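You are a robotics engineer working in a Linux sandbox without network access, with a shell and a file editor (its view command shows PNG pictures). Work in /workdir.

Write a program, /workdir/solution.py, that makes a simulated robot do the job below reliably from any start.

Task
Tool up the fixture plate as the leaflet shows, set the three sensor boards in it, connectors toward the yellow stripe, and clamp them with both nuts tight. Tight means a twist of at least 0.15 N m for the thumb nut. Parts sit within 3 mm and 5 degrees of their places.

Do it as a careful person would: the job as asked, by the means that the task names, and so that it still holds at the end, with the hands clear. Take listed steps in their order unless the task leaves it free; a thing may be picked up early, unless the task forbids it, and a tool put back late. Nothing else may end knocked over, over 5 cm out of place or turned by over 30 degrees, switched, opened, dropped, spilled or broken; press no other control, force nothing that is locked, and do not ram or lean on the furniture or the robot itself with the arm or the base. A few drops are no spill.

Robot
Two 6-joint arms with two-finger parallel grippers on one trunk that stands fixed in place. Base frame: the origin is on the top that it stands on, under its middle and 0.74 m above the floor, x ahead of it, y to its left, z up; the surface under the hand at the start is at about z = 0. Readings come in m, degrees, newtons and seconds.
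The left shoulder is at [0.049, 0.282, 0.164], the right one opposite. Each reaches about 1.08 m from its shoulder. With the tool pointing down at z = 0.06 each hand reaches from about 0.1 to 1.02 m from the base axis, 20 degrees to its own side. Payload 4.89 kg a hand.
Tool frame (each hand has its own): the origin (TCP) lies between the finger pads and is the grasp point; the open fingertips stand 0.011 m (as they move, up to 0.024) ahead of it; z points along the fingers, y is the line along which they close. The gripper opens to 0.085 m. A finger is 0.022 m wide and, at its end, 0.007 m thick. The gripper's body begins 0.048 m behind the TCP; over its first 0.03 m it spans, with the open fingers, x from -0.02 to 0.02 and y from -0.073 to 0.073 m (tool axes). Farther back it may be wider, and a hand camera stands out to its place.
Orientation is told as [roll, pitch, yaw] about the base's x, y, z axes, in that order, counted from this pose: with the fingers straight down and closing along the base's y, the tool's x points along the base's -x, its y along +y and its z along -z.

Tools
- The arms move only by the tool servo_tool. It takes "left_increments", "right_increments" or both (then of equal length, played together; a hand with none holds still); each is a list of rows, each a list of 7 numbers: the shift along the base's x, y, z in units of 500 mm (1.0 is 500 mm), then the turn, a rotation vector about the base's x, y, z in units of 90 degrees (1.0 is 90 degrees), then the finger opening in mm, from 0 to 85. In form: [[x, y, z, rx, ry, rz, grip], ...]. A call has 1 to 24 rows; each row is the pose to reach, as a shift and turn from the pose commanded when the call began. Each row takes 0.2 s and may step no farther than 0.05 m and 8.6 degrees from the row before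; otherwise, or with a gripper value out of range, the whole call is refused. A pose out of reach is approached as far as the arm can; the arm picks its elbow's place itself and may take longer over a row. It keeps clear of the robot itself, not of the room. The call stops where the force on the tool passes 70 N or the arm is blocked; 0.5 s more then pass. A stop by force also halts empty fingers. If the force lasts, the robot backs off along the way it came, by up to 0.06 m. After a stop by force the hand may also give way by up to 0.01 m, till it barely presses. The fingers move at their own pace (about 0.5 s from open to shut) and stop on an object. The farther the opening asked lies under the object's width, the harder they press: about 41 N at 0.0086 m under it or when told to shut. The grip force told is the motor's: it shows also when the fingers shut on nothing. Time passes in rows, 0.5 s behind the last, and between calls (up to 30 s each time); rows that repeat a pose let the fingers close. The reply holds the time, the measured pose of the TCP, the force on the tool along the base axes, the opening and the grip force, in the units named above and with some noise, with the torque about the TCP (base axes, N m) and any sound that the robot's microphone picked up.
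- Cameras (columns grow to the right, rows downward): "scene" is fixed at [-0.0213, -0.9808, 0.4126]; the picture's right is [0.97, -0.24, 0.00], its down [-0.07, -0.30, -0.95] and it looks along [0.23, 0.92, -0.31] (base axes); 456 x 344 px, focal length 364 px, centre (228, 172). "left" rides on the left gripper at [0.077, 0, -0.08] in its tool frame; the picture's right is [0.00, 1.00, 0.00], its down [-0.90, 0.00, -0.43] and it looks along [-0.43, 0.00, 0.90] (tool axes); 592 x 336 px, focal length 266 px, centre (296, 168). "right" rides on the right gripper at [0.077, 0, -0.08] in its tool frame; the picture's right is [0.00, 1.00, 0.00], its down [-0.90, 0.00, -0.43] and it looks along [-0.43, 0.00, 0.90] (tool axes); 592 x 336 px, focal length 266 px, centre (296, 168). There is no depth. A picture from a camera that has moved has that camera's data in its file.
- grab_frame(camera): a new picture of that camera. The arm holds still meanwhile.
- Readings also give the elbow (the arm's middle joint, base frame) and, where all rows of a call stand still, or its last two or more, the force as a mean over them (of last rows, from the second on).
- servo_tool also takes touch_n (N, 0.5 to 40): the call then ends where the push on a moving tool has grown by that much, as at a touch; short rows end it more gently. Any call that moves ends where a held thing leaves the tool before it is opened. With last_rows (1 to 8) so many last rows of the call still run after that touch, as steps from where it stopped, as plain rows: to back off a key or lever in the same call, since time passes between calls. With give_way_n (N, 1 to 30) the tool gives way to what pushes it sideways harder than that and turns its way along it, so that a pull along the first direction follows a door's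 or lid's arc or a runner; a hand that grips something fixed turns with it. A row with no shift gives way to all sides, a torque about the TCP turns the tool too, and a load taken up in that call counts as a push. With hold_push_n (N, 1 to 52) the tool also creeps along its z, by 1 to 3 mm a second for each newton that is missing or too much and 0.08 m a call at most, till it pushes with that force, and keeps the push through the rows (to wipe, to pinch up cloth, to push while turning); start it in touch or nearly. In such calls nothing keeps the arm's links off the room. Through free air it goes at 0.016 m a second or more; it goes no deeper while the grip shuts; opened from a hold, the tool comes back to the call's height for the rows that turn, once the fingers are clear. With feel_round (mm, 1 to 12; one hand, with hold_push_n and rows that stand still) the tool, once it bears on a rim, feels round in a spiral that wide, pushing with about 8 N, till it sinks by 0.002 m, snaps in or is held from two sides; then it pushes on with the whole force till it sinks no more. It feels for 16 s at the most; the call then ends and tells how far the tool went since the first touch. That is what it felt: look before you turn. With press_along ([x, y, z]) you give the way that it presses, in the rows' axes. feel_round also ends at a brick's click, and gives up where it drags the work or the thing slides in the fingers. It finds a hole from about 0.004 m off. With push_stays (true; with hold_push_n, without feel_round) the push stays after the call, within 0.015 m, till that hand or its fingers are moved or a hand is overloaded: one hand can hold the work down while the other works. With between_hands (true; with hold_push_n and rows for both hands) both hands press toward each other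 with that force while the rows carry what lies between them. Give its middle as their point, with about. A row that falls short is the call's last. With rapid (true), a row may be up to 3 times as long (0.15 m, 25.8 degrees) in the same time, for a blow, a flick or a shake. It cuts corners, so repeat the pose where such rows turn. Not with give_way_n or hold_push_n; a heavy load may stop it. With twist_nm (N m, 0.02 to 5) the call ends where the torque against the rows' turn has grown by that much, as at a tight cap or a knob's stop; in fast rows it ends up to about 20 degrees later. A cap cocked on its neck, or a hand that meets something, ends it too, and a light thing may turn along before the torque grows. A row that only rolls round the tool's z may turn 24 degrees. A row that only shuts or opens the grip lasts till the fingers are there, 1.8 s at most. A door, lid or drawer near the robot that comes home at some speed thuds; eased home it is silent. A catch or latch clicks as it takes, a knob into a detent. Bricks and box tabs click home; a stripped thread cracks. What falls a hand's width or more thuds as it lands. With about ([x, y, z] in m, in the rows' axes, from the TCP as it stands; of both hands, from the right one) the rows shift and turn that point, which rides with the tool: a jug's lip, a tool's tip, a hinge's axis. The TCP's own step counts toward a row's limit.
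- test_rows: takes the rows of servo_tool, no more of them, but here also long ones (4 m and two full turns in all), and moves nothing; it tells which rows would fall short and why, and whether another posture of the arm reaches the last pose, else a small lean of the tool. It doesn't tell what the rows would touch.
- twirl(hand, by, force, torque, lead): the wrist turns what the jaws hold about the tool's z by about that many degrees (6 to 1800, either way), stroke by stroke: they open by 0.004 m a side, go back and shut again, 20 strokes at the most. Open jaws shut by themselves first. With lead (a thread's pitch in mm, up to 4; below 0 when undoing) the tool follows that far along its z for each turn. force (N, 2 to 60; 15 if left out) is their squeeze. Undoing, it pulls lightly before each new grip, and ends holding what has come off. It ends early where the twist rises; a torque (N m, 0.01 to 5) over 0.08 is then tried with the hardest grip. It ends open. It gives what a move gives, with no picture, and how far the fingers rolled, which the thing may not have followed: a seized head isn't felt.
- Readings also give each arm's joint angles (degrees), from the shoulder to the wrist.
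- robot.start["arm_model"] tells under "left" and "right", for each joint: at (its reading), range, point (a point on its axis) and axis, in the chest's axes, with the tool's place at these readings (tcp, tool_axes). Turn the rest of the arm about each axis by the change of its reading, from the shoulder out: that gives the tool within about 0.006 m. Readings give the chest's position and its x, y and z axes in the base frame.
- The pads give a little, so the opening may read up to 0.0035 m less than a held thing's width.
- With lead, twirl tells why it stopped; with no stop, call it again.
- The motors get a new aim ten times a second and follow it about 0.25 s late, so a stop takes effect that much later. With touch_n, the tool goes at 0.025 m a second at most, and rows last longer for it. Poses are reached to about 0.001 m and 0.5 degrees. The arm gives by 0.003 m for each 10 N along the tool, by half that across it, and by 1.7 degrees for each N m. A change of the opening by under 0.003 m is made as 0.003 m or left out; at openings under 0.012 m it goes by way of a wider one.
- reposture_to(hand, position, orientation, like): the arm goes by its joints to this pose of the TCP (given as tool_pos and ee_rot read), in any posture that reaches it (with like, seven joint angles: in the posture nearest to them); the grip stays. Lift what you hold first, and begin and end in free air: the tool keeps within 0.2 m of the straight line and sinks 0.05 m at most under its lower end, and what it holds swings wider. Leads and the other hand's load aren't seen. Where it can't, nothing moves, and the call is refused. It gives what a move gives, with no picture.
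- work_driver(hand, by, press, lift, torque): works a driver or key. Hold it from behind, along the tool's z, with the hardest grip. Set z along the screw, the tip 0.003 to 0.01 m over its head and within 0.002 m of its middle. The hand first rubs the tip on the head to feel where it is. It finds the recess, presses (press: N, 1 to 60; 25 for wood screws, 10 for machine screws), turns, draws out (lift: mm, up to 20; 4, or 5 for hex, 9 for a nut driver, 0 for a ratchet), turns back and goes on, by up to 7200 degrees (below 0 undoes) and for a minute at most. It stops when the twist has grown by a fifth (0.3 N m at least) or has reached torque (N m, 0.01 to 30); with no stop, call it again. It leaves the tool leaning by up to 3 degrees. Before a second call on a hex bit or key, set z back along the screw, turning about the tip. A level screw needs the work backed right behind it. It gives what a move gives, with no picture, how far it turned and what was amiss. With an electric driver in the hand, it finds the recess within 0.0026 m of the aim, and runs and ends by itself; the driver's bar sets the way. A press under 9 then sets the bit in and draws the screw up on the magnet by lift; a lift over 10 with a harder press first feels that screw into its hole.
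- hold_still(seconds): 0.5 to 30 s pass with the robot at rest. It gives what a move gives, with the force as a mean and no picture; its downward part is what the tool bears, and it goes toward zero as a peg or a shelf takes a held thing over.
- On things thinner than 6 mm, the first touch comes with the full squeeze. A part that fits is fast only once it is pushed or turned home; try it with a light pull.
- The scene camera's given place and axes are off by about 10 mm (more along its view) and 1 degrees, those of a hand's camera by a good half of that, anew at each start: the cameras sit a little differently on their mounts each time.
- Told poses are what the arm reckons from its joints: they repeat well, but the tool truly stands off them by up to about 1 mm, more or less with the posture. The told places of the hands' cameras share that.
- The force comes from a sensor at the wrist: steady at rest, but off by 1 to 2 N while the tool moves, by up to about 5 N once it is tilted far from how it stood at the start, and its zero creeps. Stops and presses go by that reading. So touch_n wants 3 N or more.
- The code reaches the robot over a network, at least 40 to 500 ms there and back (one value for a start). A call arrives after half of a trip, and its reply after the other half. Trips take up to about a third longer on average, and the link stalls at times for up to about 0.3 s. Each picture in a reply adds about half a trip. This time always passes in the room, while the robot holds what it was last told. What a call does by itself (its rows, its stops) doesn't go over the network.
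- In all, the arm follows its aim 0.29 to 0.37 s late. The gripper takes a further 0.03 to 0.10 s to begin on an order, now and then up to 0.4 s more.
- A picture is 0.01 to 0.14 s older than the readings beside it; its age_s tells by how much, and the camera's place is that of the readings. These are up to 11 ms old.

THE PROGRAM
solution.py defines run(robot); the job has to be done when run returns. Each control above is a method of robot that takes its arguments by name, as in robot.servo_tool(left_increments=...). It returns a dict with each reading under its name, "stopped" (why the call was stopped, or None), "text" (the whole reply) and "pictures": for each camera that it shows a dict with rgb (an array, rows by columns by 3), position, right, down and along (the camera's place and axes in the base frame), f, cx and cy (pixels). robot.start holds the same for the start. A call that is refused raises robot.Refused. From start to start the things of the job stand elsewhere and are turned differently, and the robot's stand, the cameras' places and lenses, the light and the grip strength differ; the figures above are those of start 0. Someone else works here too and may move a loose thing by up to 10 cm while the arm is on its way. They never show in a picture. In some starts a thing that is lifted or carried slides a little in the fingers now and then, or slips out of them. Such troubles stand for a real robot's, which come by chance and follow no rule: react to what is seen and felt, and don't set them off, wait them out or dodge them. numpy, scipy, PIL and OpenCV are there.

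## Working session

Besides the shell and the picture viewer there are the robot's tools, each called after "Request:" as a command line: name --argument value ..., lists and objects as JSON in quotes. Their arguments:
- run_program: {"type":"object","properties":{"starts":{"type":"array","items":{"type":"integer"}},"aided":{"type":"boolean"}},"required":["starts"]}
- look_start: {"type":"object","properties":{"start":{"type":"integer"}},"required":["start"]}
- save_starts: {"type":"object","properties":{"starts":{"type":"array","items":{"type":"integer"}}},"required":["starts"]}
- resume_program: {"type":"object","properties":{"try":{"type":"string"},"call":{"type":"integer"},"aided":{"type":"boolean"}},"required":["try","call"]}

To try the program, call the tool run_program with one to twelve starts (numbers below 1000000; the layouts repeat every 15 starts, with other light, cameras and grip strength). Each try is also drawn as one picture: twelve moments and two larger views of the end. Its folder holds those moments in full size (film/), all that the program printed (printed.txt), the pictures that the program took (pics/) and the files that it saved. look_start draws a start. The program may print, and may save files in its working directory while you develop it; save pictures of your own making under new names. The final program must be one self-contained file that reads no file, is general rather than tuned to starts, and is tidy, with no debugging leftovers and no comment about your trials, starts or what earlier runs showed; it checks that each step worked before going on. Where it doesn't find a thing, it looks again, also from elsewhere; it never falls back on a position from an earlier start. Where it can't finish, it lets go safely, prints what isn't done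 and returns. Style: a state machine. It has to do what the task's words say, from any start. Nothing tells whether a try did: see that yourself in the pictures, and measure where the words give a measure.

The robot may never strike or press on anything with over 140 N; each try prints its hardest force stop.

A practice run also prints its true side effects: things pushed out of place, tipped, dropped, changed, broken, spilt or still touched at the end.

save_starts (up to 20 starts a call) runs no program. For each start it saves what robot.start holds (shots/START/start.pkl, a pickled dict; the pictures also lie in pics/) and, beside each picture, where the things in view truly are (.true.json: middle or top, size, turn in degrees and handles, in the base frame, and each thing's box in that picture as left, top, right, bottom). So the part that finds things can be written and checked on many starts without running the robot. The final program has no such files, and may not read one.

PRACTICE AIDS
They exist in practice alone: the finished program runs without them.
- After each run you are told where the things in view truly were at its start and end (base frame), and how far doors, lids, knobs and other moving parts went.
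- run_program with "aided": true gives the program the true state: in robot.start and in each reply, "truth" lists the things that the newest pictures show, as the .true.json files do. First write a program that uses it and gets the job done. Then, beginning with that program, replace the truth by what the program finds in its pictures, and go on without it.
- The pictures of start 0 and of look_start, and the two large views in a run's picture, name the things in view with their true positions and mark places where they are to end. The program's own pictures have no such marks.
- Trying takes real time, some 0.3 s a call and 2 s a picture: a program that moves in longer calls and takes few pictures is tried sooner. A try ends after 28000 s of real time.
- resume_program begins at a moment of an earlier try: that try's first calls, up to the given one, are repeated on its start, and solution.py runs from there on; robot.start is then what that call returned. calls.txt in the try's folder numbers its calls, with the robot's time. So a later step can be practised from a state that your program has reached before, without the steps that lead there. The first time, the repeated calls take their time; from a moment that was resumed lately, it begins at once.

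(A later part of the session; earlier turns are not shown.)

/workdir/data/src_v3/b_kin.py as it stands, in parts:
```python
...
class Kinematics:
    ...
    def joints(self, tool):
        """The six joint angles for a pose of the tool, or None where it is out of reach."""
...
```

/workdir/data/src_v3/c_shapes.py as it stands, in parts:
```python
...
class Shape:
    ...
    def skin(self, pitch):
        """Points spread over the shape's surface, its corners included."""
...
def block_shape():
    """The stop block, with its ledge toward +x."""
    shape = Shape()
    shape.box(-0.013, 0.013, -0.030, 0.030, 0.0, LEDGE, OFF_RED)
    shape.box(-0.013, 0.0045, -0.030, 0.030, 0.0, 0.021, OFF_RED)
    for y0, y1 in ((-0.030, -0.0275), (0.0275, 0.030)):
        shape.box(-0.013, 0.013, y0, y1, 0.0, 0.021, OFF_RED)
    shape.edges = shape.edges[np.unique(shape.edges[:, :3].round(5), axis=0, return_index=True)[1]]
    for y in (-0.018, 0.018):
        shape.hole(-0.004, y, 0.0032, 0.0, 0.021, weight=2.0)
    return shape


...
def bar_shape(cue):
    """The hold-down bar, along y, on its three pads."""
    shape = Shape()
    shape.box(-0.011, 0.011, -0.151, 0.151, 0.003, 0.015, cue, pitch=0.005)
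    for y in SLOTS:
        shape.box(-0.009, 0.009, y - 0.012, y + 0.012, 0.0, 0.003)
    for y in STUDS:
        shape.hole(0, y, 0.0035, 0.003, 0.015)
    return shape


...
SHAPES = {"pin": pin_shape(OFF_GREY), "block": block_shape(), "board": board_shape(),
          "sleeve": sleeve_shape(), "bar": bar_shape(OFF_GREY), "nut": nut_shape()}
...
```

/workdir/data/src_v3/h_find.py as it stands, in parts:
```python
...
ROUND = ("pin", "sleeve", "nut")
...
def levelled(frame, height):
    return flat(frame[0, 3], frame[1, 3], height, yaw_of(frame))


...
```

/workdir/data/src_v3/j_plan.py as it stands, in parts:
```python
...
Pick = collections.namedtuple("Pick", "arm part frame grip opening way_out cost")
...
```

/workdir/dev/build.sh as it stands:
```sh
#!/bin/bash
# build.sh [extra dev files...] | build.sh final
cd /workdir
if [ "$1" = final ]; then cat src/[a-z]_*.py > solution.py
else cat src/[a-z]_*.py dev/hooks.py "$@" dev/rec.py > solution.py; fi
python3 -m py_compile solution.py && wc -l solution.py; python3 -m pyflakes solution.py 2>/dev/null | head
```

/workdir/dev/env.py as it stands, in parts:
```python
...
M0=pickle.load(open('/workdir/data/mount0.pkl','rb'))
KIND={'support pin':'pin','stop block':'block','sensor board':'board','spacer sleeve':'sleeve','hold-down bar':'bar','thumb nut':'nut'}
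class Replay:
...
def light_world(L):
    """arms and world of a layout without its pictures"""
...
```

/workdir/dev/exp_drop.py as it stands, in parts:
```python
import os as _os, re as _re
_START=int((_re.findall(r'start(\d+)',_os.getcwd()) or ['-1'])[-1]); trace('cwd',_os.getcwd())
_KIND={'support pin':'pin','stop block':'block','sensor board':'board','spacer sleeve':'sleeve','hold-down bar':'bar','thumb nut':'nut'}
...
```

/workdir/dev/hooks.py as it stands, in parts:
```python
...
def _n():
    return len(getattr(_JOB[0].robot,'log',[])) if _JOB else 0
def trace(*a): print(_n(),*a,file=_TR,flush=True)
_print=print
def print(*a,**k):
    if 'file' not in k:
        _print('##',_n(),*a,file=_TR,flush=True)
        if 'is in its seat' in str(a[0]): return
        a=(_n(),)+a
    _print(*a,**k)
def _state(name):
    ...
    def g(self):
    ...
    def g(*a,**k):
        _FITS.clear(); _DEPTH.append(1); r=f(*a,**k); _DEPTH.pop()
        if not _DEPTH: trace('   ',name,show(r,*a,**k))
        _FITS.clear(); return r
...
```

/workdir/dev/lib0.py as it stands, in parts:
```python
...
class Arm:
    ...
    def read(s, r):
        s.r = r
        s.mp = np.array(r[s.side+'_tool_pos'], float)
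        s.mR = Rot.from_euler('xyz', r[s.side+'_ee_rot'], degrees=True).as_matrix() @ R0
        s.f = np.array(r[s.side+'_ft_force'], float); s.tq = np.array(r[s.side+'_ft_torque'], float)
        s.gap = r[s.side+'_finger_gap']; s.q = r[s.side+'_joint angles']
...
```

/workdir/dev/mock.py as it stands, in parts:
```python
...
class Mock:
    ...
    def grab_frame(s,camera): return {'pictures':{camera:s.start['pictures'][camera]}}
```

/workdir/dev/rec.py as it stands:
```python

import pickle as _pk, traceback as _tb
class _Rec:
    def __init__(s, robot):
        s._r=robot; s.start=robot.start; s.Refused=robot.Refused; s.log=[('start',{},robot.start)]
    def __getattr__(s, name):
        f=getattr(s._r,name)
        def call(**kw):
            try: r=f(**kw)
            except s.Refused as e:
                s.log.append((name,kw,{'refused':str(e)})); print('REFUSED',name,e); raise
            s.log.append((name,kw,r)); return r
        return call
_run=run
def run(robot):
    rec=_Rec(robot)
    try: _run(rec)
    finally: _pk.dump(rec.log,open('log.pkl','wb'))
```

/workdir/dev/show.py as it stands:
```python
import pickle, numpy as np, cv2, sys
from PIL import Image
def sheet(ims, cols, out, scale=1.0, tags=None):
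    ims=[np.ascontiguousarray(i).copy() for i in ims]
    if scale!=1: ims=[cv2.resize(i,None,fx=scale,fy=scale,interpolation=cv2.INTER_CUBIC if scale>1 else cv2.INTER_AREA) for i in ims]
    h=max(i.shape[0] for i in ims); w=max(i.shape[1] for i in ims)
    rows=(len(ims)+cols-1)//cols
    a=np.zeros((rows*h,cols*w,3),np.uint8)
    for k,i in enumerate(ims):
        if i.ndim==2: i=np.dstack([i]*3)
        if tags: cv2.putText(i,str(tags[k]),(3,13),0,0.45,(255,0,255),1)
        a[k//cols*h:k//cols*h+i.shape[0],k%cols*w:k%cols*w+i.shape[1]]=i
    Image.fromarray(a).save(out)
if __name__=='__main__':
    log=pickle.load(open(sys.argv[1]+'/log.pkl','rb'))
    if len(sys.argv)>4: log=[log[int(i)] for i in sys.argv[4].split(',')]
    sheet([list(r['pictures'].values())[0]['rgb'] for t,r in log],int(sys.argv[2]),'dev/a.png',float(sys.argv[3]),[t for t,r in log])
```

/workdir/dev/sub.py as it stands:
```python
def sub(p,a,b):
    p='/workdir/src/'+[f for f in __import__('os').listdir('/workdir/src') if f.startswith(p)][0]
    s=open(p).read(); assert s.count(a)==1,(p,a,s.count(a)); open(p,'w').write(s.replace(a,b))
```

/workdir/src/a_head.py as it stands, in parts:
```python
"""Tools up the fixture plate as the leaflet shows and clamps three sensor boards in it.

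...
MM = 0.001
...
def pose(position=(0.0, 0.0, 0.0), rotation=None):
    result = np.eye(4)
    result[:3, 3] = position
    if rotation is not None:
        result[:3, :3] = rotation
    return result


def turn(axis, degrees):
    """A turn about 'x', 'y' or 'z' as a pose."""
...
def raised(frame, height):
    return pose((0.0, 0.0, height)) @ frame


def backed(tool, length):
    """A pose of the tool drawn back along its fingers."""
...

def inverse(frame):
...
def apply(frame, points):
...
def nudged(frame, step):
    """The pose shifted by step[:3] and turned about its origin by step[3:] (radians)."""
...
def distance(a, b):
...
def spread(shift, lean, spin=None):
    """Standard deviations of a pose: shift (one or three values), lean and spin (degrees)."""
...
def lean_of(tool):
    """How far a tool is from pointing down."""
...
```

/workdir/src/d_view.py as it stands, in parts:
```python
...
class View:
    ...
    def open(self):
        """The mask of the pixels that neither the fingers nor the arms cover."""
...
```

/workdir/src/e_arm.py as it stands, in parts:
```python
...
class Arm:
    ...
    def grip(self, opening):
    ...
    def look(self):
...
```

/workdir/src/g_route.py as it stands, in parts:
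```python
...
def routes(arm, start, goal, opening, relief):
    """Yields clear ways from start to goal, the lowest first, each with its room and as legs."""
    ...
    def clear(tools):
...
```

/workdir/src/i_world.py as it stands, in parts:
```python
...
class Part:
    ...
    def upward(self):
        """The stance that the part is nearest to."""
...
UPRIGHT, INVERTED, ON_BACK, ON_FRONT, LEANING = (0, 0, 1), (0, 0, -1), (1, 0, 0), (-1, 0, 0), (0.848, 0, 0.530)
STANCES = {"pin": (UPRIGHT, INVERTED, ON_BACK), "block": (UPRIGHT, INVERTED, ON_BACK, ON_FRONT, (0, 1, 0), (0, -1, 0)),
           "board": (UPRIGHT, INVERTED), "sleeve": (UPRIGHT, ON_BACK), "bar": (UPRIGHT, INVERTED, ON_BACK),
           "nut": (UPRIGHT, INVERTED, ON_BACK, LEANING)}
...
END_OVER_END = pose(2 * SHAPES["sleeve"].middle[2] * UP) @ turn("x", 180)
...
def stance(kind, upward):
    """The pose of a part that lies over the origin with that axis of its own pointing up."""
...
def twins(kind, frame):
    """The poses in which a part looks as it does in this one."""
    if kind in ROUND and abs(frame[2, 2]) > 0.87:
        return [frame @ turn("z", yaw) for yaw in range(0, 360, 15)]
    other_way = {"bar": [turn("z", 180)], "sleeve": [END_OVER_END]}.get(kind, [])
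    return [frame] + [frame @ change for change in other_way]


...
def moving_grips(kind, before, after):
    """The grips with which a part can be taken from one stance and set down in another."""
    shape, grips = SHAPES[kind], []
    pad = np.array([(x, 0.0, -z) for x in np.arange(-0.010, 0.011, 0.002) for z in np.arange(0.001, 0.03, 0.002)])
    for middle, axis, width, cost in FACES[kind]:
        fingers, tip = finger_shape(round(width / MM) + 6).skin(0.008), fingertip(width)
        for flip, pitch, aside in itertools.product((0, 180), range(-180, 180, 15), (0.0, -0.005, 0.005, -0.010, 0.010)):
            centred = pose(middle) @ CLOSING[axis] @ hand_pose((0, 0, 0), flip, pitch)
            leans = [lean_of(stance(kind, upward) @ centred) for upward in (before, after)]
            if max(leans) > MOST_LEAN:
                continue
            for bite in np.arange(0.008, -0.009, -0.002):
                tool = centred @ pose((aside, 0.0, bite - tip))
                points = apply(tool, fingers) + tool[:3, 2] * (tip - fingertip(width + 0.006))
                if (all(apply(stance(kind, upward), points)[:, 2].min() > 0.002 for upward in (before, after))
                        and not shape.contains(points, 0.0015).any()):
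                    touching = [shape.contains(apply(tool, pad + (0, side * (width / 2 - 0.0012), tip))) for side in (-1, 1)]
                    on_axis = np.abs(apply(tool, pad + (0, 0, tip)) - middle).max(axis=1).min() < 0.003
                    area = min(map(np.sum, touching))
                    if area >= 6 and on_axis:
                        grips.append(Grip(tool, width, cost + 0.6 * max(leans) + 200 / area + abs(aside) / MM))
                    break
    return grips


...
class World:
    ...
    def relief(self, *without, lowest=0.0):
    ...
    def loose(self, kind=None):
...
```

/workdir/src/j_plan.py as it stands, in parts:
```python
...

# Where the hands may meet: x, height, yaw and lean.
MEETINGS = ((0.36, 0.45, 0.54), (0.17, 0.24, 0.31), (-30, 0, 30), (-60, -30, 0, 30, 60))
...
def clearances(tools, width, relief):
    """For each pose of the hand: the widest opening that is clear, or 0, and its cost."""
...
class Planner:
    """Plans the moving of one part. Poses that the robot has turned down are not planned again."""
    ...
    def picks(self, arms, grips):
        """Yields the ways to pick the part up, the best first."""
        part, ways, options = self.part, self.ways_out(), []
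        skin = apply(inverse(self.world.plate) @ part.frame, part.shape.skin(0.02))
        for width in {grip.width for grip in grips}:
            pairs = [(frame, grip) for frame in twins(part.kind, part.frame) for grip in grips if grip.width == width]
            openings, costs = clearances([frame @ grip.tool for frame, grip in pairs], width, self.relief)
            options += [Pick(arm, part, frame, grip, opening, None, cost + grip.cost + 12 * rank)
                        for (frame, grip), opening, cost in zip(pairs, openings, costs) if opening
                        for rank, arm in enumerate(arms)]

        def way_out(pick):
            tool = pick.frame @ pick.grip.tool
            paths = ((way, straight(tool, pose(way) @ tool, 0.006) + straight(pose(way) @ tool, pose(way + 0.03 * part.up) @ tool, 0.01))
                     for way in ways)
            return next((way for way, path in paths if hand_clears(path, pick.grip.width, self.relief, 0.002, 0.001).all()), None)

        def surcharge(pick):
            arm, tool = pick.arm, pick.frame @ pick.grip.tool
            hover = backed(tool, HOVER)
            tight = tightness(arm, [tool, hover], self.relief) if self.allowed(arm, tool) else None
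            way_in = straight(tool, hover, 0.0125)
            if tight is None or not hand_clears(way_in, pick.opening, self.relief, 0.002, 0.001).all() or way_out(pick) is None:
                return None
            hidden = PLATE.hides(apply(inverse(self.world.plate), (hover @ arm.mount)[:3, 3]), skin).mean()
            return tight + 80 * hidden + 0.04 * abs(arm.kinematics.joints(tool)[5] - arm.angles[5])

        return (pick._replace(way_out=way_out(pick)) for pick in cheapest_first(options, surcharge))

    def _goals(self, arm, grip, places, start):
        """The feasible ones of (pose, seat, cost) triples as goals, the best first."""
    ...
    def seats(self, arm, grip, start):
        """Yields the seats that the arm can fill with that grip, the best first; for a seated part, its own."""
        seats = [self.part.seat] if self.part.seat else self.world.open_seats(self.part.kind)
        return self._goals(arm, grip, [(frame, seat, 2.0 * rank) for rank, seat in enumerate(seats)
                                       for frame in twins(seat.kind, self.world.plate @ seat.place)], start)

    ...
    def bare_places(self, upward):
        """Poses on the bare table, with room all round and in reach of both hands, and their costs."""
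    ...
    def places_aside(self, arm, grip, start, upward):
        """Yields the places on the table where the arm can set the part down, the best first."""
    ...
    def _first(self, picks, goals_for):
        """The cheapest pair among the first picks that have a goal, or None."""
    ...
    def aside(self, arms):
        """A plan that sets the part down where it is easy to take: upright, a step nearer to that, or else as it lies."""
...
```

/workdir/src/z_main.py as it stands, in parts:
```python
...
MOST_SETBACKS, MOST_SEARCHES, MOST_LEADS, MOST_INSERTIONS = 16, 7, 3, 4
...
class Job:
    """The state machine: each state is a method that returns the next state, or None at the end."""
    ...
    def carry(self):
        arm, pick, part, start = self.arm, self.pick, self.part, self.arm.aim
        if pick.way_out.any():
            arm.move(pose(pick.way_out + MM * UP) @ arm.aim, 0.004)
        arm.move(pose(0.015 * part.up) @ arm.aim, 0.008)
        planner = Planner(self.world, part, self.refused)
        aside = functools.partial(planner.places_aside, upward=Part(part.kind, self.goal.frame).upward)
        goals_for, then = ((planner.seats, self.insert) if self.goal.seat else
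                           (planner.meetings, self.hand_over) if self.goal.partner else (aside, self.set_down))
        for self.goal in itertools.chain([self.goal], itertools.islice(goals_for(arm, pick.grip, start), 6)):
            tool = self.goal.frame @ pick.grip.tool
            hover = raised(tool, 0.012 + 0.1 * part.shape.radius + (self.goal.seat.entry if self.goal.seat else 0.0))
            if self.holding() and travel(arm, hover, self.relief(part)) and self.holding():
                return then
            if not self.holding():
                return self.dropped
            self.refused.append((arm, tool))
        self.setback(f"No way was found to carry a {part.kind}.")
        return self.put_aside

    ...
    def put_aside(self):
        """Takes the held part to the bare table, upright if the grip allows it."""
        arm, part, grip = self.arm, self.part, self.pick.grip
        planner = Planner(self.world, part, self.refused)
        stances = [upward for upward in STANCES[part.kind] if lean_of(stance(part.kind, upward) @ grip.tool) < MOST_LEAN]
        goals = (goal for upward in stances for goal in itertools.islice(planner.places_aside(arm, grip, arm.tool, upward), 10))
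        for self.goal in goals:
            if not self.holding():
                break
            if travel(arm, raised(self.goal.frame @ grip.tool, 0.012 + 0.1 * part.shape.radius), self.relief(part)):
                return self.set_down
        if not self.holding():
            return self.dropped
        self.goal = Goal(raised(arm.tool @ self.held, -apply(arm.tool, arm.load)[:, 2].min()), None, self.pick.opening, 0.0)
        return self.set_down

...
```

View /workdir/dev/a.png

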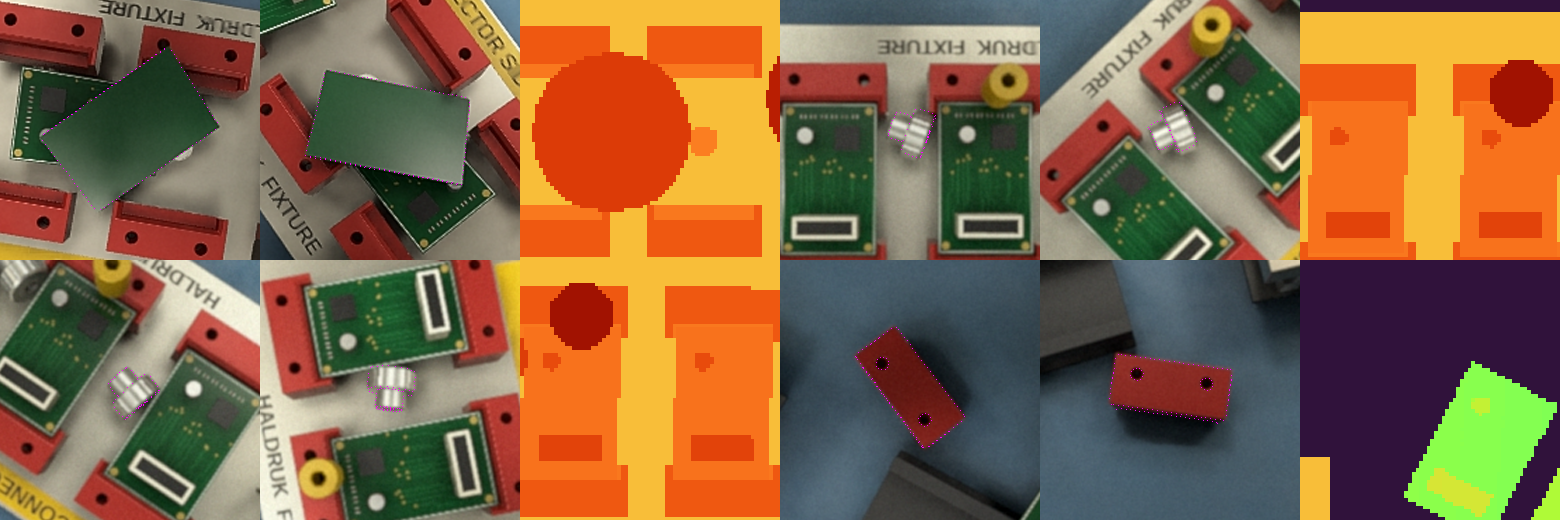

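```bash
cd /workdir; cat > /tmp/d2.py <<'E'
exec(open('/workdir/dev/env.py').read())
for L in map(int,sys.argv[1:]):
    A,w=light_world(L); out=[]
    for kind,up,tilt in (('board',INVERTED,10),('bar',INVERTED,0),('bar',ON_BACK,0),('block',INVERTED,0),('block',ON_BACK,0)):
        q=w.loose(kind)[0]; old=q.frame; t=time.time()
        pl=Planner(w,q,[]).bare_places(UPRIGHT)[0][0] if kind!='bar' else levelled(old,0)
        q.frame=pl@stance(kind,up)
        if tilt: q.frame=q.frame@pose((0.0195,0,0.0126))@turn('y',tilt)@pose((-0.0195,0,-0.0126))
        plan=Planner(w,q,[]).aside(A); d='NO PLAN'
        if plan:
            _,pick,goal=plan; d='%s w%d lean%d c%d+%d -> '%(pick.arm.side,pick.grip.width*1000,lean_of(pick.frame@pick.grip.tool),pick.cost,goal.cost)
            if goal.partner:
                a,b=pick.arm,pick.arm.other; ta,tb=goal.frame@pick.grip.tool,goal.frame@goal.partner.tool
                d+='MEET w%d lean%d at %s leans %d %d'%(goal.partner.width*1000,lean_of(goal.partner.tool),(ta[:3,3]*1000).round(),lean_of(ta),lean_of(tb))
                rel=w.relief(q,lowest=0.025); b.angles=b.kinematics.joints(b.rest); b.tool=b.rest
                a.load=apply(inverse(pick.grip.tool),q.shape.skin(0.008))
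                r=next(routes(a,raised(pick.frame@pick.grip.tool,0.015),raised(ta,0.02),pick.grip.width,rel),None); d+=' carry %s'%(r and round(r[0],3))
                a.tool=raised(ta,0.02); a.angles=a.kinematics.joints(a.tool)
                r=next(routes(b,b.rest,backed(raised(tb,0.02),STAND_OFF),goal.partner.width+0.01,rel),None); d+=' come %s'%(r and round(r[0],3))
                a.load=None; b.load=apply(inverse(goal.partner.tool),q.shape.skin(0.008)); b.tool=raised(tb,0.02); b.angles=b.kinematics.joints(b.tool)
                r=next(routes(a,backed(raised(ta,0.02),STAND_OFF),a.rest,pick.grip.width+0.01,rel),None); d+=' leave %s'%(r and round(r[0],3))
                a.angles=a.kinematics.joints(a.rest); g=next(Planner(w,q,[]).places_aside(b,goal.partner,b.tool,UPRIGHT))
                r=next(routes(b,b.tool,raised(g.frame@goal.partner.tool,0.02),goal.partner.width,rel),None); d+=' down %s'%(r and round(r[0],3))
                b.load=None; b.angles=b.kinematics.joints(b.rest)
            else: d+=str(Part(kind,goal.frame).upward)
        print(L,kind,up,'zmin %.1f'%(apply(q.frame,q.shape.skin(0.004))[:,2].min()*1000),'%.0fs'%(time.time()-t),d,flush=True); q.frame=old
E
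timeout 550 python3 /tmp/d2.py 0 5
```

```text
0 board (0, 0, -1) zmin -4.9 7s left w50 lean25 c57+174 -> MEET w11 lean30 at [347.  19. 312.] leans 73 73 carry 0.072 come 0.114 leave 0.049 down 0.058
0 bar (0, 0, -1) zmin 0.0 6s left w22 lean0 c22+144 -> MEET w22 lean44 at [360.  28. 295.] leans 67 67 carry 0.08 come 0.083 leave 0.116 down 0.082
0 bar (1, 0, 0) zmin 0.0 4s left w12 lean0 c50+48 -> MEET w22 lean0 at [385.  12. 169.] leans 45 45 carry 0.081 come 0.07 leave 0.075 down 0.078
0 block (0, 0, -1) zmin 0.0 14s left w26 lean0 c2+89 -> MEET w60 lean44 at [360.  18. 170.] leans 70 70 carry 0.098 come 0.105 leave 0.116 down 0.077
0 block (1, 0, 0) zmin 0.0 3s left w60 lean0 c5+44 -> MEET w26 lean0 at [360.  10. 168.] leans 44 44 carry 0.073 come 0.047 leave 0.07 down 0.083
5 board (0, 0, -1) zmin -4.9 4s left w50 lean4 c56+106 -> MEET w32 lean29 at [450.  23. 226.] leans 67 67 carry 0.135 come 0.121 leave 0.113 down 0.076
5 bar (0, 0, -1) zmin 0.0 5s left w22 lean0 c12+153 -> MEET w22 lean30 at [436.  23. 293.] leans 74 74 carry 0.07 come 0.102 leave 0.051 down 0.091
5 bar (1, 0, 0) zmin 0.0 3s left w12 lean0 c49+47 -> MEET w22 lean0 at [385.  12. 169.] leans 45 45 carry 0.071 come 0.07 leave 0.083 down 0.076
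5 block (0, 0, -1) zmin 0.0 15s left w26 lean0 c3+90 -> MEET w60 lean44 at [360.  18. 170.] leans 70 70 carry 0.085 come 0.1 leave 0.116 down 0.093
5 block (1, 0, 0) zmin 0.0 1s left w60 lean30 c79+3 -> (0, 0, 1)
```

```bash
cd /workdir; cat > /tmp/e2.py <<'E'
exec(open('/workdir/dev/sub.py').read())
sub('i_','''    other_way = {"bar": [turn("z", 180)], "sleeve": [END_OVER_END]}.get(kind, [])
    return [frame] + [frame @ change for change in other_way]
''','''    other_way = {"bar": [turn("z", 180)], "sleeve": [END_OVER_END]}.get(kind, [])
    return [frame] + [frame @ change for change in other_way]
''')
sub('j_','''        for width in {grip.width for grip in grips}:
            pairs = [(frame, grip) for frame in twins(part.kind, part.frame) for grip in grips if grip.width == width]
            openings, costs = clearances([frame @ grip.tool for frame, grip in pairs], width, self.relief)
            options += [Pick(arm, part, frame, grip, opening, None, cost + grip.cost + 12 * rank)
                        for (frame, grip), opening, cost in zip(pairs, openings, costs) if opening
                        for rank, arm in enumerate(arms)]
''','''        rolls = part.kind in ROUND and part.upward[0] != 0
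        for width, skew in itertools.product({grip.width for grip in grips}, SKEWS if rolls else (0,)):
            frames = twins(part.kind, nudged(part.frame @ pose(part.shape.middle), spread(0.0, 0.0, skew)) @ pose(-part.shape.middle))
            pairs = [(frame, grip) for frame in frames for grip in grips if grip.width == width]
            openings, costs = clearances([frame @ grip.tool for frame, grip in pairs], width, self.relief)
            options += [Pick(arm, part, frame, grip, opening, None, cost + grip.cost + 12 * rank + 4 * abs(skew))
                        for (frame, grip), opening, cost in zip(pairs, openings, costs) if opening
                        for rank, arm in enumerate(arms)]
''')
sub('j_','''# Where the hands may meet''','''# By how much the closing fingers may have to swivel a round part that lies on its side.
SKEWS = (0, -8, 8, -16, 16, -24, 24)
# Where the hands may meet''')
sub('j_','''        return self._goals(arm, grip, [(frame, seat, 2.0 * rank) for rank, seat in enumerate(seats)
                                       for frame in twins(seat.kind, self.world.plate @ seat.place)], start)''',
'''        places = [(frame, seat, 2.0 * rank + 0.05 * distance(frame, start) / MM) for rank, seat in enumerate(seats)
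                  for frame in twins(seat.kind, self.world.plate @ seat.place)]
        return self._goals(arm, grip, places, start)''')
E
python3 /tmp/e2.py; timeout 550 python3 dev/loc2.py 14 15 0 10
cat > dev/flip.py <<'E'

import os as _os, re as _re, inspect as _insp, textwrap as _tw
_START=int((_re.findall(r'start(\d+)',_os.getcwd()) or ['-1'])[-1])
_KIND={'support pin':'pin','stop block':'block','sensor board':'board','spacer sleeve':'sleeve','hold-down bar':'bar','thumb nut':'nut'}
_TARGET=[UPRIGHT]
def _patched(f,a,b):
    while hasattr(f,'__wrapped__'): f=f.__wrapped__
    d={}; exec(_tw.dedent(_insp.getsource(f)).replace(a,b),globals(),d); return d[f.__name__]
partner_grips=_patched(partner_grips,'UPRIGHT','_TARGET[0]'); Planner.meetings=_patched(Planner.meetings,'UPRIGHT','_TARGET[0]')
Job.put_aside=_patched(Job.put_aside,'STANCES[part.kind]','(_TARGET[0],)+STANCES[part.kind]'); _state('put_aside')
_ALL=[('board',INVERTED),('bar',INVERTED),('nut',INVERTED),('block',INVERTED),('bar',ON_BACK),('pin',INVERTED),('block',ON_FRONT),('sleeve',ON_BACK),('block',(0,1,0))]
_QUEUE=[_ALL[0]]+[_ALL[(1+k+_START*3)%len(_ALL)] for k in range(4)]; _CUR=[]
def _truth(job,part):
    c=[t for n,kw,r in job.robot.log[-14:] for t in r.get('truth') or [] if _KIND.get(t['name'])==part.kind][::-1]
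    if not c: return 'no truth'
    t=min(c,key=lambda t:np.linalg.norm(np.subtract(t['centre'],part.middle))); return 'true e%s tilt %s'%(((part.middle-t['centre'])*1000).round(1),t['tilt'])
_ex=Job.examine
def examine(self):
    r=_ex(self)
    if not self.dead_ends: _print('      ',_truth(self,self.world.parts[-1]))
    return r
Job.examine=examine
_ch=Job.choose
def choose(self):
    w=self.world
    if self.leads or self.lost or self.setbacks>MOST_SETBACKS: return _ch(self)
    odd=[p for p in w.loose() if p.upward!=UPRIGHT]; arms=(self.arm,self.arm.other)
    if _CUR and odd and (odd[0].upward==_CUR[1] or self.setbacks>3): _CUR.clear()
    if _CUR and self.setbacks>4: _CUR.clear()
    if not _CUR and odd:
        _TARGET[0]=UPRIGHT; r=self.plan(odd); _print(_n(),'UPRIGHT',odd[0].kind,odd[0].upward,r.__name__,'w%d lean%d'%(self.pick.grip.width*1000,lean_of(self.pick.frame@self.pick.grip.tool)),self.goal.partner and 'partner w%d lean%d'%(self.goal.partner.width*1000,lean_of(self.goal.partner.tool))); return r
    if not _CUR:
        if not _QUEUE: return None
        _CUR[:]=_QUEUE.pop(0); self.setbacks=0; self.refused=[]
    kind,up=_CUR; plans=[]
    for p in odd or w.loose(kind):
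        P=Planner(w,p,self.refused)
        if kind in ROUND or (kind=='block' and up!=INVERTED):
            _TARGET[0]=UPRIGHT; after=ON_BACK if p.upward==UPRIGHT and kind in ROUND else up
            plans.append(P._first(P.picks(arms,moving_grips(kind,p.upward,after)),functools.partial(P.places_aside,upward=after)))
        else: _TARGET[0]=up; plans.append(P._first(P.picks(arms,moving_grips(kind,p.upward,p.upward)),P.meetings))
        if plans[-1]: break
    plans=[p for p in plans if p]
    if not plans: _print('no flip plan',kind,up); _CUR.clear(); return self.choose
    _,self.pick,self.goal=plans[0]; self.arm,self.part=self.pick.arm,self.pick.part; _print(_n(),'FLIP',kind,up)
    return self.inspect if kind=='bar' and not self.part.inspected else self.approach
Job.choose=choose
_ho=Job.take_hold
def take_hold(self,pick):
    r=_ho(self,pick)
    if pick.way_out is None: self.robot.grab_frame(camera='scene'); pick.arm.look(); trace('   taker gap',pick.arm.gap,pick.arm.force,pick.arm.torque)
    return r
Job.take_hold=take_hold
E
dev/build.sh dev/flip.py; python3 dev/mock.py 2>&1 | tail -3; head -20 dev/mock.py
```

```text
14 nut t90 4s e [-0.5603  1.4244  0.7514] tilt 87 (1, 0, 0) plate  0s NO PLAN
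15 nut t90 4s e [-0.1351 -0.1089 -0.4172] tilt 90 (1, 0, 0) plate  0s NO PLAN
0 pin t90 3s e [0.0505 0.7695 0.0117] tilt 90 (1, 0, 0) plate  0s left w14 o24 lean29 c106+5 ->  (0, 0, 1)
10 nut t58 4s e [-0.0453 -0.0089 -0.6023] tilt 58 (0.848, 0, 0.53) plate  1s left w25 o35 lean28 c31+7 ->  (0, 0, 1)
2624 solution.py
# kinematic mock of the robot, serving nearest stored pictures (only for smoke tests)
import pickle, numpy as np
from scipy.spatial.transform import Rotation
class Mock:
    class Refused(Exception): pass
    def __init__(s,ns,L=0):
        s.ns=ns; s.start=pickle.load(open(f'/workdir/shots/{L}/start.pkl','rb')); s.state=dict(s.start); s.n=0
        s.K={k:ns['Kinematics'](s.start,k) for k in('left','right')}
        s.T={k:ns['pose'](s.start[k+'_tool_pos'],Rotation.from_euler('xyz',s.start[k+'_ee_rot'],degrees=True).as_matrix())@ns['DOWN'] for k in s.K}
    def test_rows(s,**kw): return {'text':''}
    def servo_tool(s,**kw):
        s.n+=1
        for k in s.K:
            if k+'_increments' in kw:
                R=np.array(kw[k+'_increments']); d=np.diff(np.vstack([np.zeros(7),R]),axis=0)
                assert len(R)<=24 and np.linalg.norm(d[:,:3],axis=1).max()<=0.1 and np.linalg.norm(d[:,3:6],axis=1).max()*90<=8.6,d
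                T=s.T[k]=s.ns['nudged'](s.T[k],R[-1,:6]*([.5]*3+[np.pi/2]*3)); s.state[k+'_tool_pos']=T[:3,3]; s.state[k+'_ee_rot']=Rotation.from_matrix((T@s.ns['DOWN'].T)[:3,:3]).as_euler('xyz',degrees=True)
                s.state[k+'_joint angles']=np.insert(s.K[k].joints(T),2,0); s.state[k+'_finger_gap']=R[-1,6]/1000
        return dict(s.state,stopped=None)
    def grab_frame(s,camera): return {'pictures':{camera:s.start['pictures'][camera]}}
```

```bash
cd /workdir; python3 - <<'E'
exec(open('/workdir/dev/sub.py').read())
sub('i_','''range(-180, 180, 15), (0.0, -0.005, 0.005, -0.010, 0.010)):''','''range(-180, 180, 15), asides):''')
sub('i_','''    shape, grips = SHAPES[kind], []
''','''    shape, asides, grips = SHAPES[kind], np.linspace(-0.010, 0.010, 9 if kind in ROUND else 5), []
''')
E
timeout 550 python3 dev/loc2.py 14 15; dev/build.sh dev/flip.py
```

```text
14 nut t90 4s e [-0.5603  1.4244  0.7514] tilt 87 (1, 0, 0) plate  0s NO PLAN
15 nut t90 4s e [-0.1351 -0.1089 -0.4172] tilt 90 (1, 0, 0) plate  1s left w25 o31 lean0 c120+3 ->  (1, 0, 0)
2624 solution.py
```

Request:
run_program --starts '[0,1,2,3]' --aided true

```text
start 0: the program ran to its end; ended at 1709 s after 569 calls; force stops 0; side effects: none; picture: runs/036_start0/film.png
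truly, at the start (base frame, m): stop block middle [0.369, 0.203, 0.011], turned 153.0 degrees; sensor board middle [0.287, 0.456, 0.006], turned -47.0 degrees; support pin middle [0.37, -0.32, 0.012], turned 98.0 degrees; stop block middle [0.54, 0.203, 0.011], turned 36.0 degrees; stop block middle [0.452, 0.247, 0.011], turned 107.0 degrees; support pin middle [0.441, -0.493, 0.012], turned 16.0 degrees; stop block middle [0.356, 0.31, 0.011], turned 25.0 degrees; stop block middle [0.46, 0.388, 0.011], turned -97.0 degrees; sensor board middle [0.479, 0.054, 0.006], turned -29.0 degrees; hold-down bar middle [0.369, -0.235, 0.008], turned 3.0 degrees; spacer sleeve middle [0.431, -0.393, 0.01], turned 115.0 degrees; spacer sleeve middle [0.45, -0.156, 0.01], turned 66.0 degrees; thumb nut middle [0.347, -0.382, 0.01], turned -109.0 degrees; thumb nut middle [0.408, -0.064, 0.01], turned 159.0 degrees; leaflet middle [0.639, -0.078, 0.133], turned -89.0 degrees; black antistatic tote middle [0.61, 0.39, 0.028], turned -90.0 degrees
truly, at the end (base frame, m): support pin middle [0.06, -0.296, 0.012], turned -142.0 degrees; support pin middle [0.37, -0.32, 0.012], turned 98.0 degrees; support pin middle [0.441, -0.493, 0.012], turned 16.0 degrees; sensor board middle [0.479, 0.054, 0.006], turned -29.0 degrees; hold-down bar middle [0.268, -0.25, 0.008], turned 180.0 degrees; spacer sleeve middle [0.431, -0.393, 0.01], turned 115.0 degrees; spacer sleeve middle [0.45, -0.156, 0.01], turned 66.0 degrees; pin holder middle [0.255, -0.385, 0.008], turned -90.0 degrees; leaflet middle [0.639, -0.078, 0.133], turned -89.0 degrees; price list book middle [0.61, -0.46, 0.008], turned -84.0 degrees
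90 FLIP board (0, 0, -1)
116 A board is set down to be taken again.
133 examine board(140.7 -101.8 12.6|y-68.3 t180.0)
       true e[0.7 0.2 1.3] tilt 176
133 UPRIGHT board (0, 0, -1) approach w50 lean14 partner w32 lean29
159 A board is set down to be taken again.
181 examine board(149.9 -68.0 -0.1|y-88.9 t0.0)
       true e[-0.1  0.   0.2] tilt 0
181 FLIP bar (0, 0, -1)
190 FLIP bar (0, 0, -1)
218 A bar is set down to be taken again.
239 examine bar(369.8 -269.9 15.0|y40.4 t180.0)
       no truth
239 UPRIGHT bar (0, 0, -1) approach w22 lean0 partner w22 lean29
265 A bar is set down to be taken again.
289 examine bar(338.3 -259.1 -0.0|y-90.1 t0.1)
       true e[-1.7 -0.1 -0.5] tilt 0
289 FLIP nut (0, 0, -1)
299 A nut is set down to be taken again.
321 examine nut(430.4 130.2 12.6|y-117.7 t90.0)
       true e[ 0.  -0.9 -0.4] tilt 90
no flip plan nut (0, 0, -1)
321 UPRIGHT nut (1, 0, 0) approach w25 lean44 None
331 A nut is set down to be taken again.
354 examine nut(460.0 159.7 -0.1|y150.9 t0.0)
       true e[ 0.  -1.3 -0.1] tilt 0
354 FLIP block (0, 0, -1)
379 A block is set down to be taken again.
403 examine block(520.5 230.4 20.8|y-160.2 t180.0)
       true e[ 0.5  0.4 -0.7] tilt 180
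403 UPRIGHT block (0, 0, -1) approach w26 lean0 partner w60 lean29
429 A block is set down to be taken again.
451 examine block(510.0 260.3 -0.3|y-164.5 t0.1)
       true e[-0.  -0.7 -0.8] tilt 0
451 FLIP bar (1, 0, 0)
457 A bar was not gripped.
479 examine bar(327.8 -286.0 0.1|y-90.3 t0.0)
       true e[81.8 -0.  -0.4] tilt 0
479 FLIP bar (1, 0, 0)
506 A bar is set down to be taken again.
525 examine bar(374.4 -263.1 11.0|y75.0 t90.0)
       true e[-78.5  21.6   0. ] tilt 90
525 UPRIGHT bar (1, 0, 0) approach w12 lean0 partner w22 lean14
550 A bar is set down to be taken again.
570 examine bar(323.9 -250.2 0.1|y-90.0 t0.0)
       true e[55.9 -0.2 -0.4] tilt 0

start 1: the program ran to its end; ended at 1994 s after 734 calls; force stops 0; side effects: none; picture: runs/036_start1/film.png
truly, at the start (base frame, m): support pin middle [0.579, -0.353, 0.012], turned -86.0 degrees; stop block middle [0.432, -0.171, 0.011], turned 107.0 degrees; stop block middle [0.356, 0.186, 0.011], turned -53.0 degrees; sensor board middle [0.151, 0.275, 0.006], turned 129.0 degrees; stop block middle [0.375, 0.393, 0.011], turned 65.0 degrees; stop block middle [0.481, -0.023, 0.011], turned 141.0 degrees; sensor board middle [0.467, 0.338, 0.006], turned -114.0 degrees; support pin middle [0.399, -0.345, 0.012], turned 19.0 degrees; stop block middle [0.449, 0.257, 0.011], turned 174.0 degrees; stop block middle [0.371, 0.269, 0.011], turned -113.0 degrees; sensor board middle [0.212, 0.094, 0.024], turned -117.0 degrees; hold-down bar middle [0.448, -0.398, 0.008], turned -180.0 degrees; spacer sleeve middle [0.197, -0.37, 0.01], turned -110.0 degrees; thumb nut middle [0.164, -0.215, 0.01], turned 15.0 degrees; thumb nut middle [0.43, -0.537, 0.01], turned -112.0 degrees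; leaflet middle [0.641, -0.105, 0.133], turned -91.0 degrees
truly, at the end (base frame, m): stop block middle [0.432, -0.171, 0.011], turned 107.0 degrees; stop block middle [0.356, 0.186, 0.011], turned -53.0 degrees; support pin middle [0.43, 0.041, 0.012], turned 168.0 degrees; stop block middle [0.375, 0.393, 0.011], turned 65.0 degrees; stop block middle [0.481, -0.023, 0.011], turned 141.0 degrees; sensor board middle [0.467, 0.338, 0.006], turned -114.0 degrees; stop block middle [0.449, 0.257, 0.011], turned 174.0 degrees; stop block middle [0.31, 0.286, 0.011], turned -137.0 degrees; sensor board middle [0.16, 0.071, 0.006], turned 45.0 degrees; hold-down bar middle [0.393, 0.1, 0.008], turned 15.0 degrees; spacer sleeve middle [0.44, 0.181, 0.01], turned 174.0 degrees; spacer sleeve middle [0.197, -0.37, 0.01], turned -110.0 degrees; thumb nut middle [0.164, -0.215, 0.01], turned 15.0 degrees; black antistatic tote middle [0.61, 0.29, 0.028], turned -90.0 degrees; board rest middle [0.239, 0.201, 0.009], turned -87.0 degrees; leaflet middle [0.641, -0.105, 0.133], turned -91.0 degrees

       true e[-0.7  3.2  0.2] tilt 90
277 UPRIGHT bar (1, 0, 0) approach w12 lean0 partner w22 lean14
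303 A bar is set down to be taken again.
324 examine bar(419.5 109.6 15.1|y-157.9 t180.0)
       true e[ 0.5 -0.4 -0.4] tilt 180
324 UPRIGHT bar (0, 0, -1) approach w22 lean0 partner w22 lean30
350 A bar is set down to be taken again.
368 examine bar(392.7 100.4 0.2|y-74.8 t0.0)
       true e[-0.3  0.4 -0.3] tilt 0
368 FLIP pin (0, 0, -1)
376 A pin slipped out of the fingers.
416 examine pin(229.5 -585.9 7.0|y74.8 t90.0)
       true e[ 0.4 -0.1 -0. ] tilt 90
no flip plan pin (0, 0, -1)
416 UPRIGHT pin (1, 0, 0) approach w14 lean14 None
426 A pin is set down to be taken again.
441 examine pin(150.2 -104.8 7.0|y-148.8 t90.0)
       true e[0.2 0.2 0. ] tilt 90
441 UPRIGHT pin (1, 0, 0) approach w14 lean0 None
449 A pin is set down to be taken again.
464 examine pin(149.9 -65.7 7.0|y-149.8 t90.0)
       true e[-0.1  0.1  0. ] tilt 90
464 UPRIGHT pin (1, 0, 0) approach w14 lean0 None
472 A pin is set down to be taken again.
490 examine pin(150.0 -96.5 7.1|y-148.5 t90.0)
       true e[-0.1 -0.5  0.1] tilt 90
490 UPRIGHT pin (1, 0, 0) approach w14 lean0 None
498 A pin is set down to be taken again.
513 examine pin(150.3 -66.0 7.0|y-149.7 t90.0)
       true e[ 0.3 -0.2  0. ] tilt 90
513 UPRIGHT pin (1, 0, 0) approach w14 lean0 None
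521 A pin is set down to be taken again.
536 examine pin(139.9 -96.0 7.0|y-149.0 t90.0)
       true e[-0.1 -0.1  0. ] tilt 90
536 UPRIGHT pin (1, 0, 0) approach w14 lean0 None
544 A pin is set down to be taken again.
559 examine pin(150.2 -66.0 6.3|y-150.0 t82.7)
       true e[ 0.1 -0.2  0.8] tilt 90
559 UPRIGHT pin (1, 0, 0) approach w14 lean22 None
575 A pin is set down to be taken again.
599 examine pin(430.5 40.5 -0.0|y45.4 t0.0)
       true e[ 0.5 -0.5 -0.4] tilt 0
599 FLIP block (-1, 0, 0)
615 A block is set down to be taken again.
639 examine block(354.9 309.4 12.9|y-59.8 t90.0)
       true e[ 0.1  0.3 -0.1] tilt 90
639 UPRIGHT block (-1, 0, 0) approach w60 lean60 None
646 A block slipped out of the fingers.
681 examine block(309.9 286.6 -0.0|y-47.0 t0.0)
       true e[-0.1  0.6 -0.5] tilt 0
681 FLIP sleeve (1, 0, 0)
692 A sleeve is set down to be taken again.
707 examine sleeve(162.9 -109.4 9.0|y-90.0 t90.0)
       true e[-0.1  0.1  0. ] tilt 90
707 UPRIGHT sleeve (1, 0, 0) approach w18 lean29 None
715 A sleeve is set down to be taken again.
735 examine sleeve(439.9 180.7 -0.3|y-149.8 t0.0)
       true e[-0.1 -0.3 -0.8] tilt 0

start 2: the program ran to its end; ended at 1356 s after 501 calls; force stops 0; side effects: none; picture: runs/036_start2/film.png
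truly, at the start (base frame, m): stop block middle [0.302, 0.049, 0.011], turned -19.0 degrees; stop block middle [0.416, 0.04, 0.011], turned -72.0 degrees; support pin middle [0.363, -0.325, 0.012], turned -6.0 degrees; stop block middle [0.271, 0.151, 0.011], turned 147.0 degrees; stop block middle [0.399, 0.225, 0.011], turned 168.0 degrees; sensor board middle [0.105, 0.278, 0.006], turned -41.0 degrees; support pin middle [0.22, -0.33, 0.012], turned 83.0 degrees; stop block middle [0.457, 0.349, 0.011], turned 99.0 degrees; stop block middle [0.484, 0.255, 0.011], turned 172.0 degrees; sensor board middle [0.453, 0.112, 0.006], turned -93.0 degrees; hold-down bar middle [0.455, -0.162, 0.008], turned -79.0 degrees; spacer sleeve middle [0.153, -0.376, 0.01], turned 24.0 degrees; thumb nut middle [0.332, -0.538, 0.01], turned 162.0 degrees; thumb nut middle [0.319, -0.413, 0.01], turned -82.0 degrees; leaflet middle [0.631, -0.134, 0.133], turned -92.0 degrees; black antistatic tote middle [0.61, 0.29, 0.028], turned -90.0 degrees
truly, at the end (base frame, m): support pin middle [0.145, -0.269, 0.012], turned -54.0 degrees; stop block middle [0.302, 0.049, 0.011], turned -19.0 degrees; stop block middle [0.416, 0.04, 0.011], turned -72.0 degrees; sensor board middle [0.406, 0.309, 0.006], turned 93.0 degrees; support pin middle [0.363, -0.325, 0.012], turned -6.0 degrees; stop block middle [0.271, 0.151, 0.011], turned 147.0 degrees; stop block middle [0.399, 0.225, 0.011], turned 168.0 degrees; support pin middle [0.22, -0.33, 0.012], turned 83.0 degrees; stop block middle [0.484, 0.255, 0.011], turned 172.0 degrees; sensor board middle [0.409, 0.139, 0.006], turned 90.0 degrees; hold-down bar middle [0.451, -0.24, 0.008], turned 90.0 degrees; spacer sleeve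 middle [0.153, -0.376, 0.01], turned 24.0 degrees; spacer sleeve middle [0.491, 0.189, 0.01], turned -71.0 degrees; thumb nut middle [0.332, -0.538, 0.01], turned 162.0 degrees; thumb nut middle [0.319, -0.413, 0.01], turned -82.0 degrees; leaflet middle [0.631, -0.134, 0.133], turned -92.0 degrees
89 FLIP board (0, 0, -1)
115 A board is set down to be taken again.
134 examine board(469.8 139.6 12.5|y-162.3 t180.0)
       true e[-0.2  0.6  1.2] tilt 176
134 UPRIGHT board (0, 0, -1) approach w50 lean15 partner w32 lean44
161 A board is set down to be taken again.
183 examine board(408.8 139.7 -0.2|y-179.9 t0.0)
       true e[-0.2  0.7  0.1] tilt 0
183 FLIP sleeve (1, 0, 0)
192 A sleeve is set down to be taken again.
212 examine sleeve(326.7 193.1 9.0|y-45.0 t90.0)
       true e[-0.  -0.2  0. ] tilt 90
212 UPRIGHT sleeve (1, 0, 0) approach w18 lean60 None
220 A sleeve is set down to be taken again.
240 examine sleeve(490.5 189.5 -0.4|y16.3 t0.0)
       true e[-0.4  0.5 -0.9] tilt 0
240 FLIP block (0, 1, 0)
250 A block is set down to be taken again.
270 examine block(311.6 194.9 29.9|y119.7 t90.0)
       true e[-0.3  0.1 -0.1] tilt 90
270 UPRIGHT block (0, 1, 0) approach w26 lean59 None
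279 A block is set down to be taken again.
301 examine block(150.0 -80.2 -0.4|y-14.9 t0.0)
       true e[-0.  -0.2 -0.9] tilt 0
301 FLIP board (0, 0, -1)
335 A board is set down to be taken again.
354 examine board(369.5 310.2 12.3|y-20.3 t180.0)
       true e[-0.5  0.2  1. ] tilt 176
354 UPRIGHT board (0, 0, -1) approach w50 lean14 partner w32 lean44
381 A board is set down to be taken again.
404 examine board(406.1 309.4 -0.1|y-176.5 t0.0)
       true e[0.1 0.4 0.2] tilt 0
404 FLIP bar (0, 0, -1)
410 FLIP bar (0, 0, -1)
436 A bar is set down to be taken again.
457 examine bar(450.2 -200.6 15.0|y45.9 t180.0)
       true e[ 0.2  0.4 -0.5] tilt 180
457 UPRIGHT bar (0, 0, -1) approach w22 lean0 partner w22 lean30
482 A bar is set down to be taken again.
502 examine bar(450.9 -240.0 0.0|y0.3 t0.0)
       true e[-0.1  0.  -0.5] tilt 0

start 3: the program ran to its end; ended at 2008 s after 697 calls; force stops 0; side effects: none; picture: runs/036_start3/film.png
truly, at the start (base frame, m): support pin middle [0.315, -0.449, 0.012], turned -123.0 degrees; stop block middle [0.405, 0.122, 0.011], turned -24.0 degrees; support pin middle [0.363, -0.503, 0.012], turned 1.0 degrees; stop block middle [0.199, 0.415, 0.011], turned -111.0 degrees; stop block middle [0.362, 0.257, 0.011], turned -83.0 degrees; sensor board middle [0.139, 0.244, 0.009], turned -148.0 degrees; support pin middle [0.274, -0.32, 0.012], turned 27.0 degrees; stop block middle [0.452, 0.391, 0.011], turned 98.0 degrees; sensor board middle [0.402, 0.07, 0.006], turned 75.0 degrees; hold-down bar middle [0.388, -0.153, 0.008], turned -101.0 degrees; spacer sleeve middle [0.445, -0.34, 0.01], turned -65.0 degrees; thumb nut middle [0.204, -0.307, 0.01], turned -171.0 degrees; thumb nut middle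 [0.233, -0.594, 0.01], turned -49.0 degrees; price list book middle [0.56, -0.51, 0.008], turned -84.0 degrees; leaflet middle [0.579, -0.03, 0.133], turned -91.0 degrees; black antistatic tote middle [0.56, 0.34, 0.028], turned -90.0 degrees
truly, at the end (base frame, m): support pin middle [0.315, -0.449, 0.012], turned -123.0 degrees; stop block middle [0.39, 0.171, 0.011], turned 15.0 degrees; sensor board middle [0.295, 0.113, 0.006], turned -3.0 degrees; support pin middle [0.363, -0.503, 0.012], turned 1.0 degrees; stop block middle [0.199, 0.415, 0.011], turned -111.0 degrees; stop block middle [0.362, 0.257, 0.011], turned -83.0 degrees; sensor board middle [0.139, 0.244, 0.009], turned -148.0 degrees; support pin middle [0.274, -0.32, 0.012], turned 27.0 degrees; stop block middle [0.283, 0.41, 0.011], turned -8.0 degrees; stop block middle [0.452, 0.391, 0.011], turned 98.0 degrees; hold-down bar middle [0.39, -0.26, 0.008], turned 75.0 degrees; spacer sleeve middle [0.445, -0.34, 0.01], turned -65.0 degrees; thumb nut middle [0.204, -0.307, 0.01], turned -171.0 degrees; leaflet middle [0.579, -0.03, 0.133], turned -91.0 degrees; pin holder middle [0.205, -0.435, 0.008], turned -90.0 degrees; price list book middle [0.56, -0.51, 0.008], turned -84.0 degrees
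89 FLIP board (0, 0, -1)
113 A board is set down to be taken again.
135 examine board(111.0 100.1 12.6|y-114.2 t180.0)
       true e[-0.   0.1  1.3] tilt 176
135 UPRIGHT board (0, 0, -1) approach w50 lean14 partner w32 lean29
161 A board is set down to be taken again.
185 examine board(100.6 -90.0 -0.2|y-90.4 t0.0)
       true e[0.6 0.  0.1] tilt 0
185 FLIP bar (0, 0, -1)
192 FLIP bar (0, 0, -1)
218 A bar is set down to be taken again.
237 examine bar(390.6 -270.6 15.1|y-153.3 t180.0)
       true e[ 0.6 -0.6 -0.4] tilt 180
237 UPRIGHT bar (0, 0, -1) approach w22 lean0 partner w22 lean30
262 A bar is set down to be taken again.
284 examine bar(390.7 -239.6 -0.1|y-15.5 t0.0)
       true e[ 0.7  0.4 -0.6] tilt 0
284 FLIP nut (0, 0, -1)
299 A nut is set down to be taken again.
317 examine nut(306.4 209.8 12.6|y89.6 t90.0)
       true e[ 0.4 -0.2 -0.4] tilt 90
317 FLIP nut (0, 0, -1)
325 A nut is set down to be taken again.
346 examine nut(400.3 50.4 19.9|y-150.8 t180.0)
       true e[ 0.3  0.4 -0.1] tilt 180
346 UPRIGHT nut (0, 0, -1) approach w25 lean60 None
354 A nut is set down to be taken again.
376 examine nut(109.9 60.0 12.6|y89.2 t90.0)
       true e[-0.2 -0.  -0.4] tilt 90
376 UPRIGHT nut (1, 0, 0) approach w25 lean30 None
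388 A nut is set down to be taken again.
409 examine nut(400.4 50.2 -0.1|y176.3 t0.0)
       true e[ 0.4  0.2 -0.1] tilt 0
409 FLIP block (0, 0, -1)
433 A block is set down to be taken again.
458 examine block(379.8 139.9 21.1|y0.7 t180.0)
       true e[-0.2 -0.1 -0.4] tilt 180
458 UPRIGHT block (0, 0, -1) approach w26 lean0 partner w60 lean30
483 A block is set down to be taken again.
503 examine block(389.9 171.0 -0.1|y104.9 t0.0)
       true e[-0.1  0.  -0.6] tilt 0
503 FLIP bar (1, 0, 0)
508 A bar was not gripped.
528 examine dead end
556 examine bar(416.1 -316.6 -0.0|y-14.1 t0.0)
       true e[ 0.1 -0.6 -0.5] tilt 0
556 FLIP bar (1, 0, 0)
583 A bar is set down to be taken again.
606 examine bar(380.7 -266.8 11.0|y164.6 t90.0)
       true e[-3.   0.2  0. ] tilt 90
606 UPRIGHT bar (1, 0, 0) approach w12 lean0 partner w22 lean14
630 A bar is set down to be taken again.
650 examine bar(390.0 -299.9 15.1|y3.5 t180.0)
       true e[-0.   0.1 -0.4] tilt 180
650 UPRIGHT bar (0, 0, -1) approach w22 lean0 partner w22 lean30
675 A bar is set down to be taken again.
698 examine bar(390.3 -260.8 0.1|y-15.4 t0.0)
       true e[ 0.3 -0.8 -0.4] tilt 0
```

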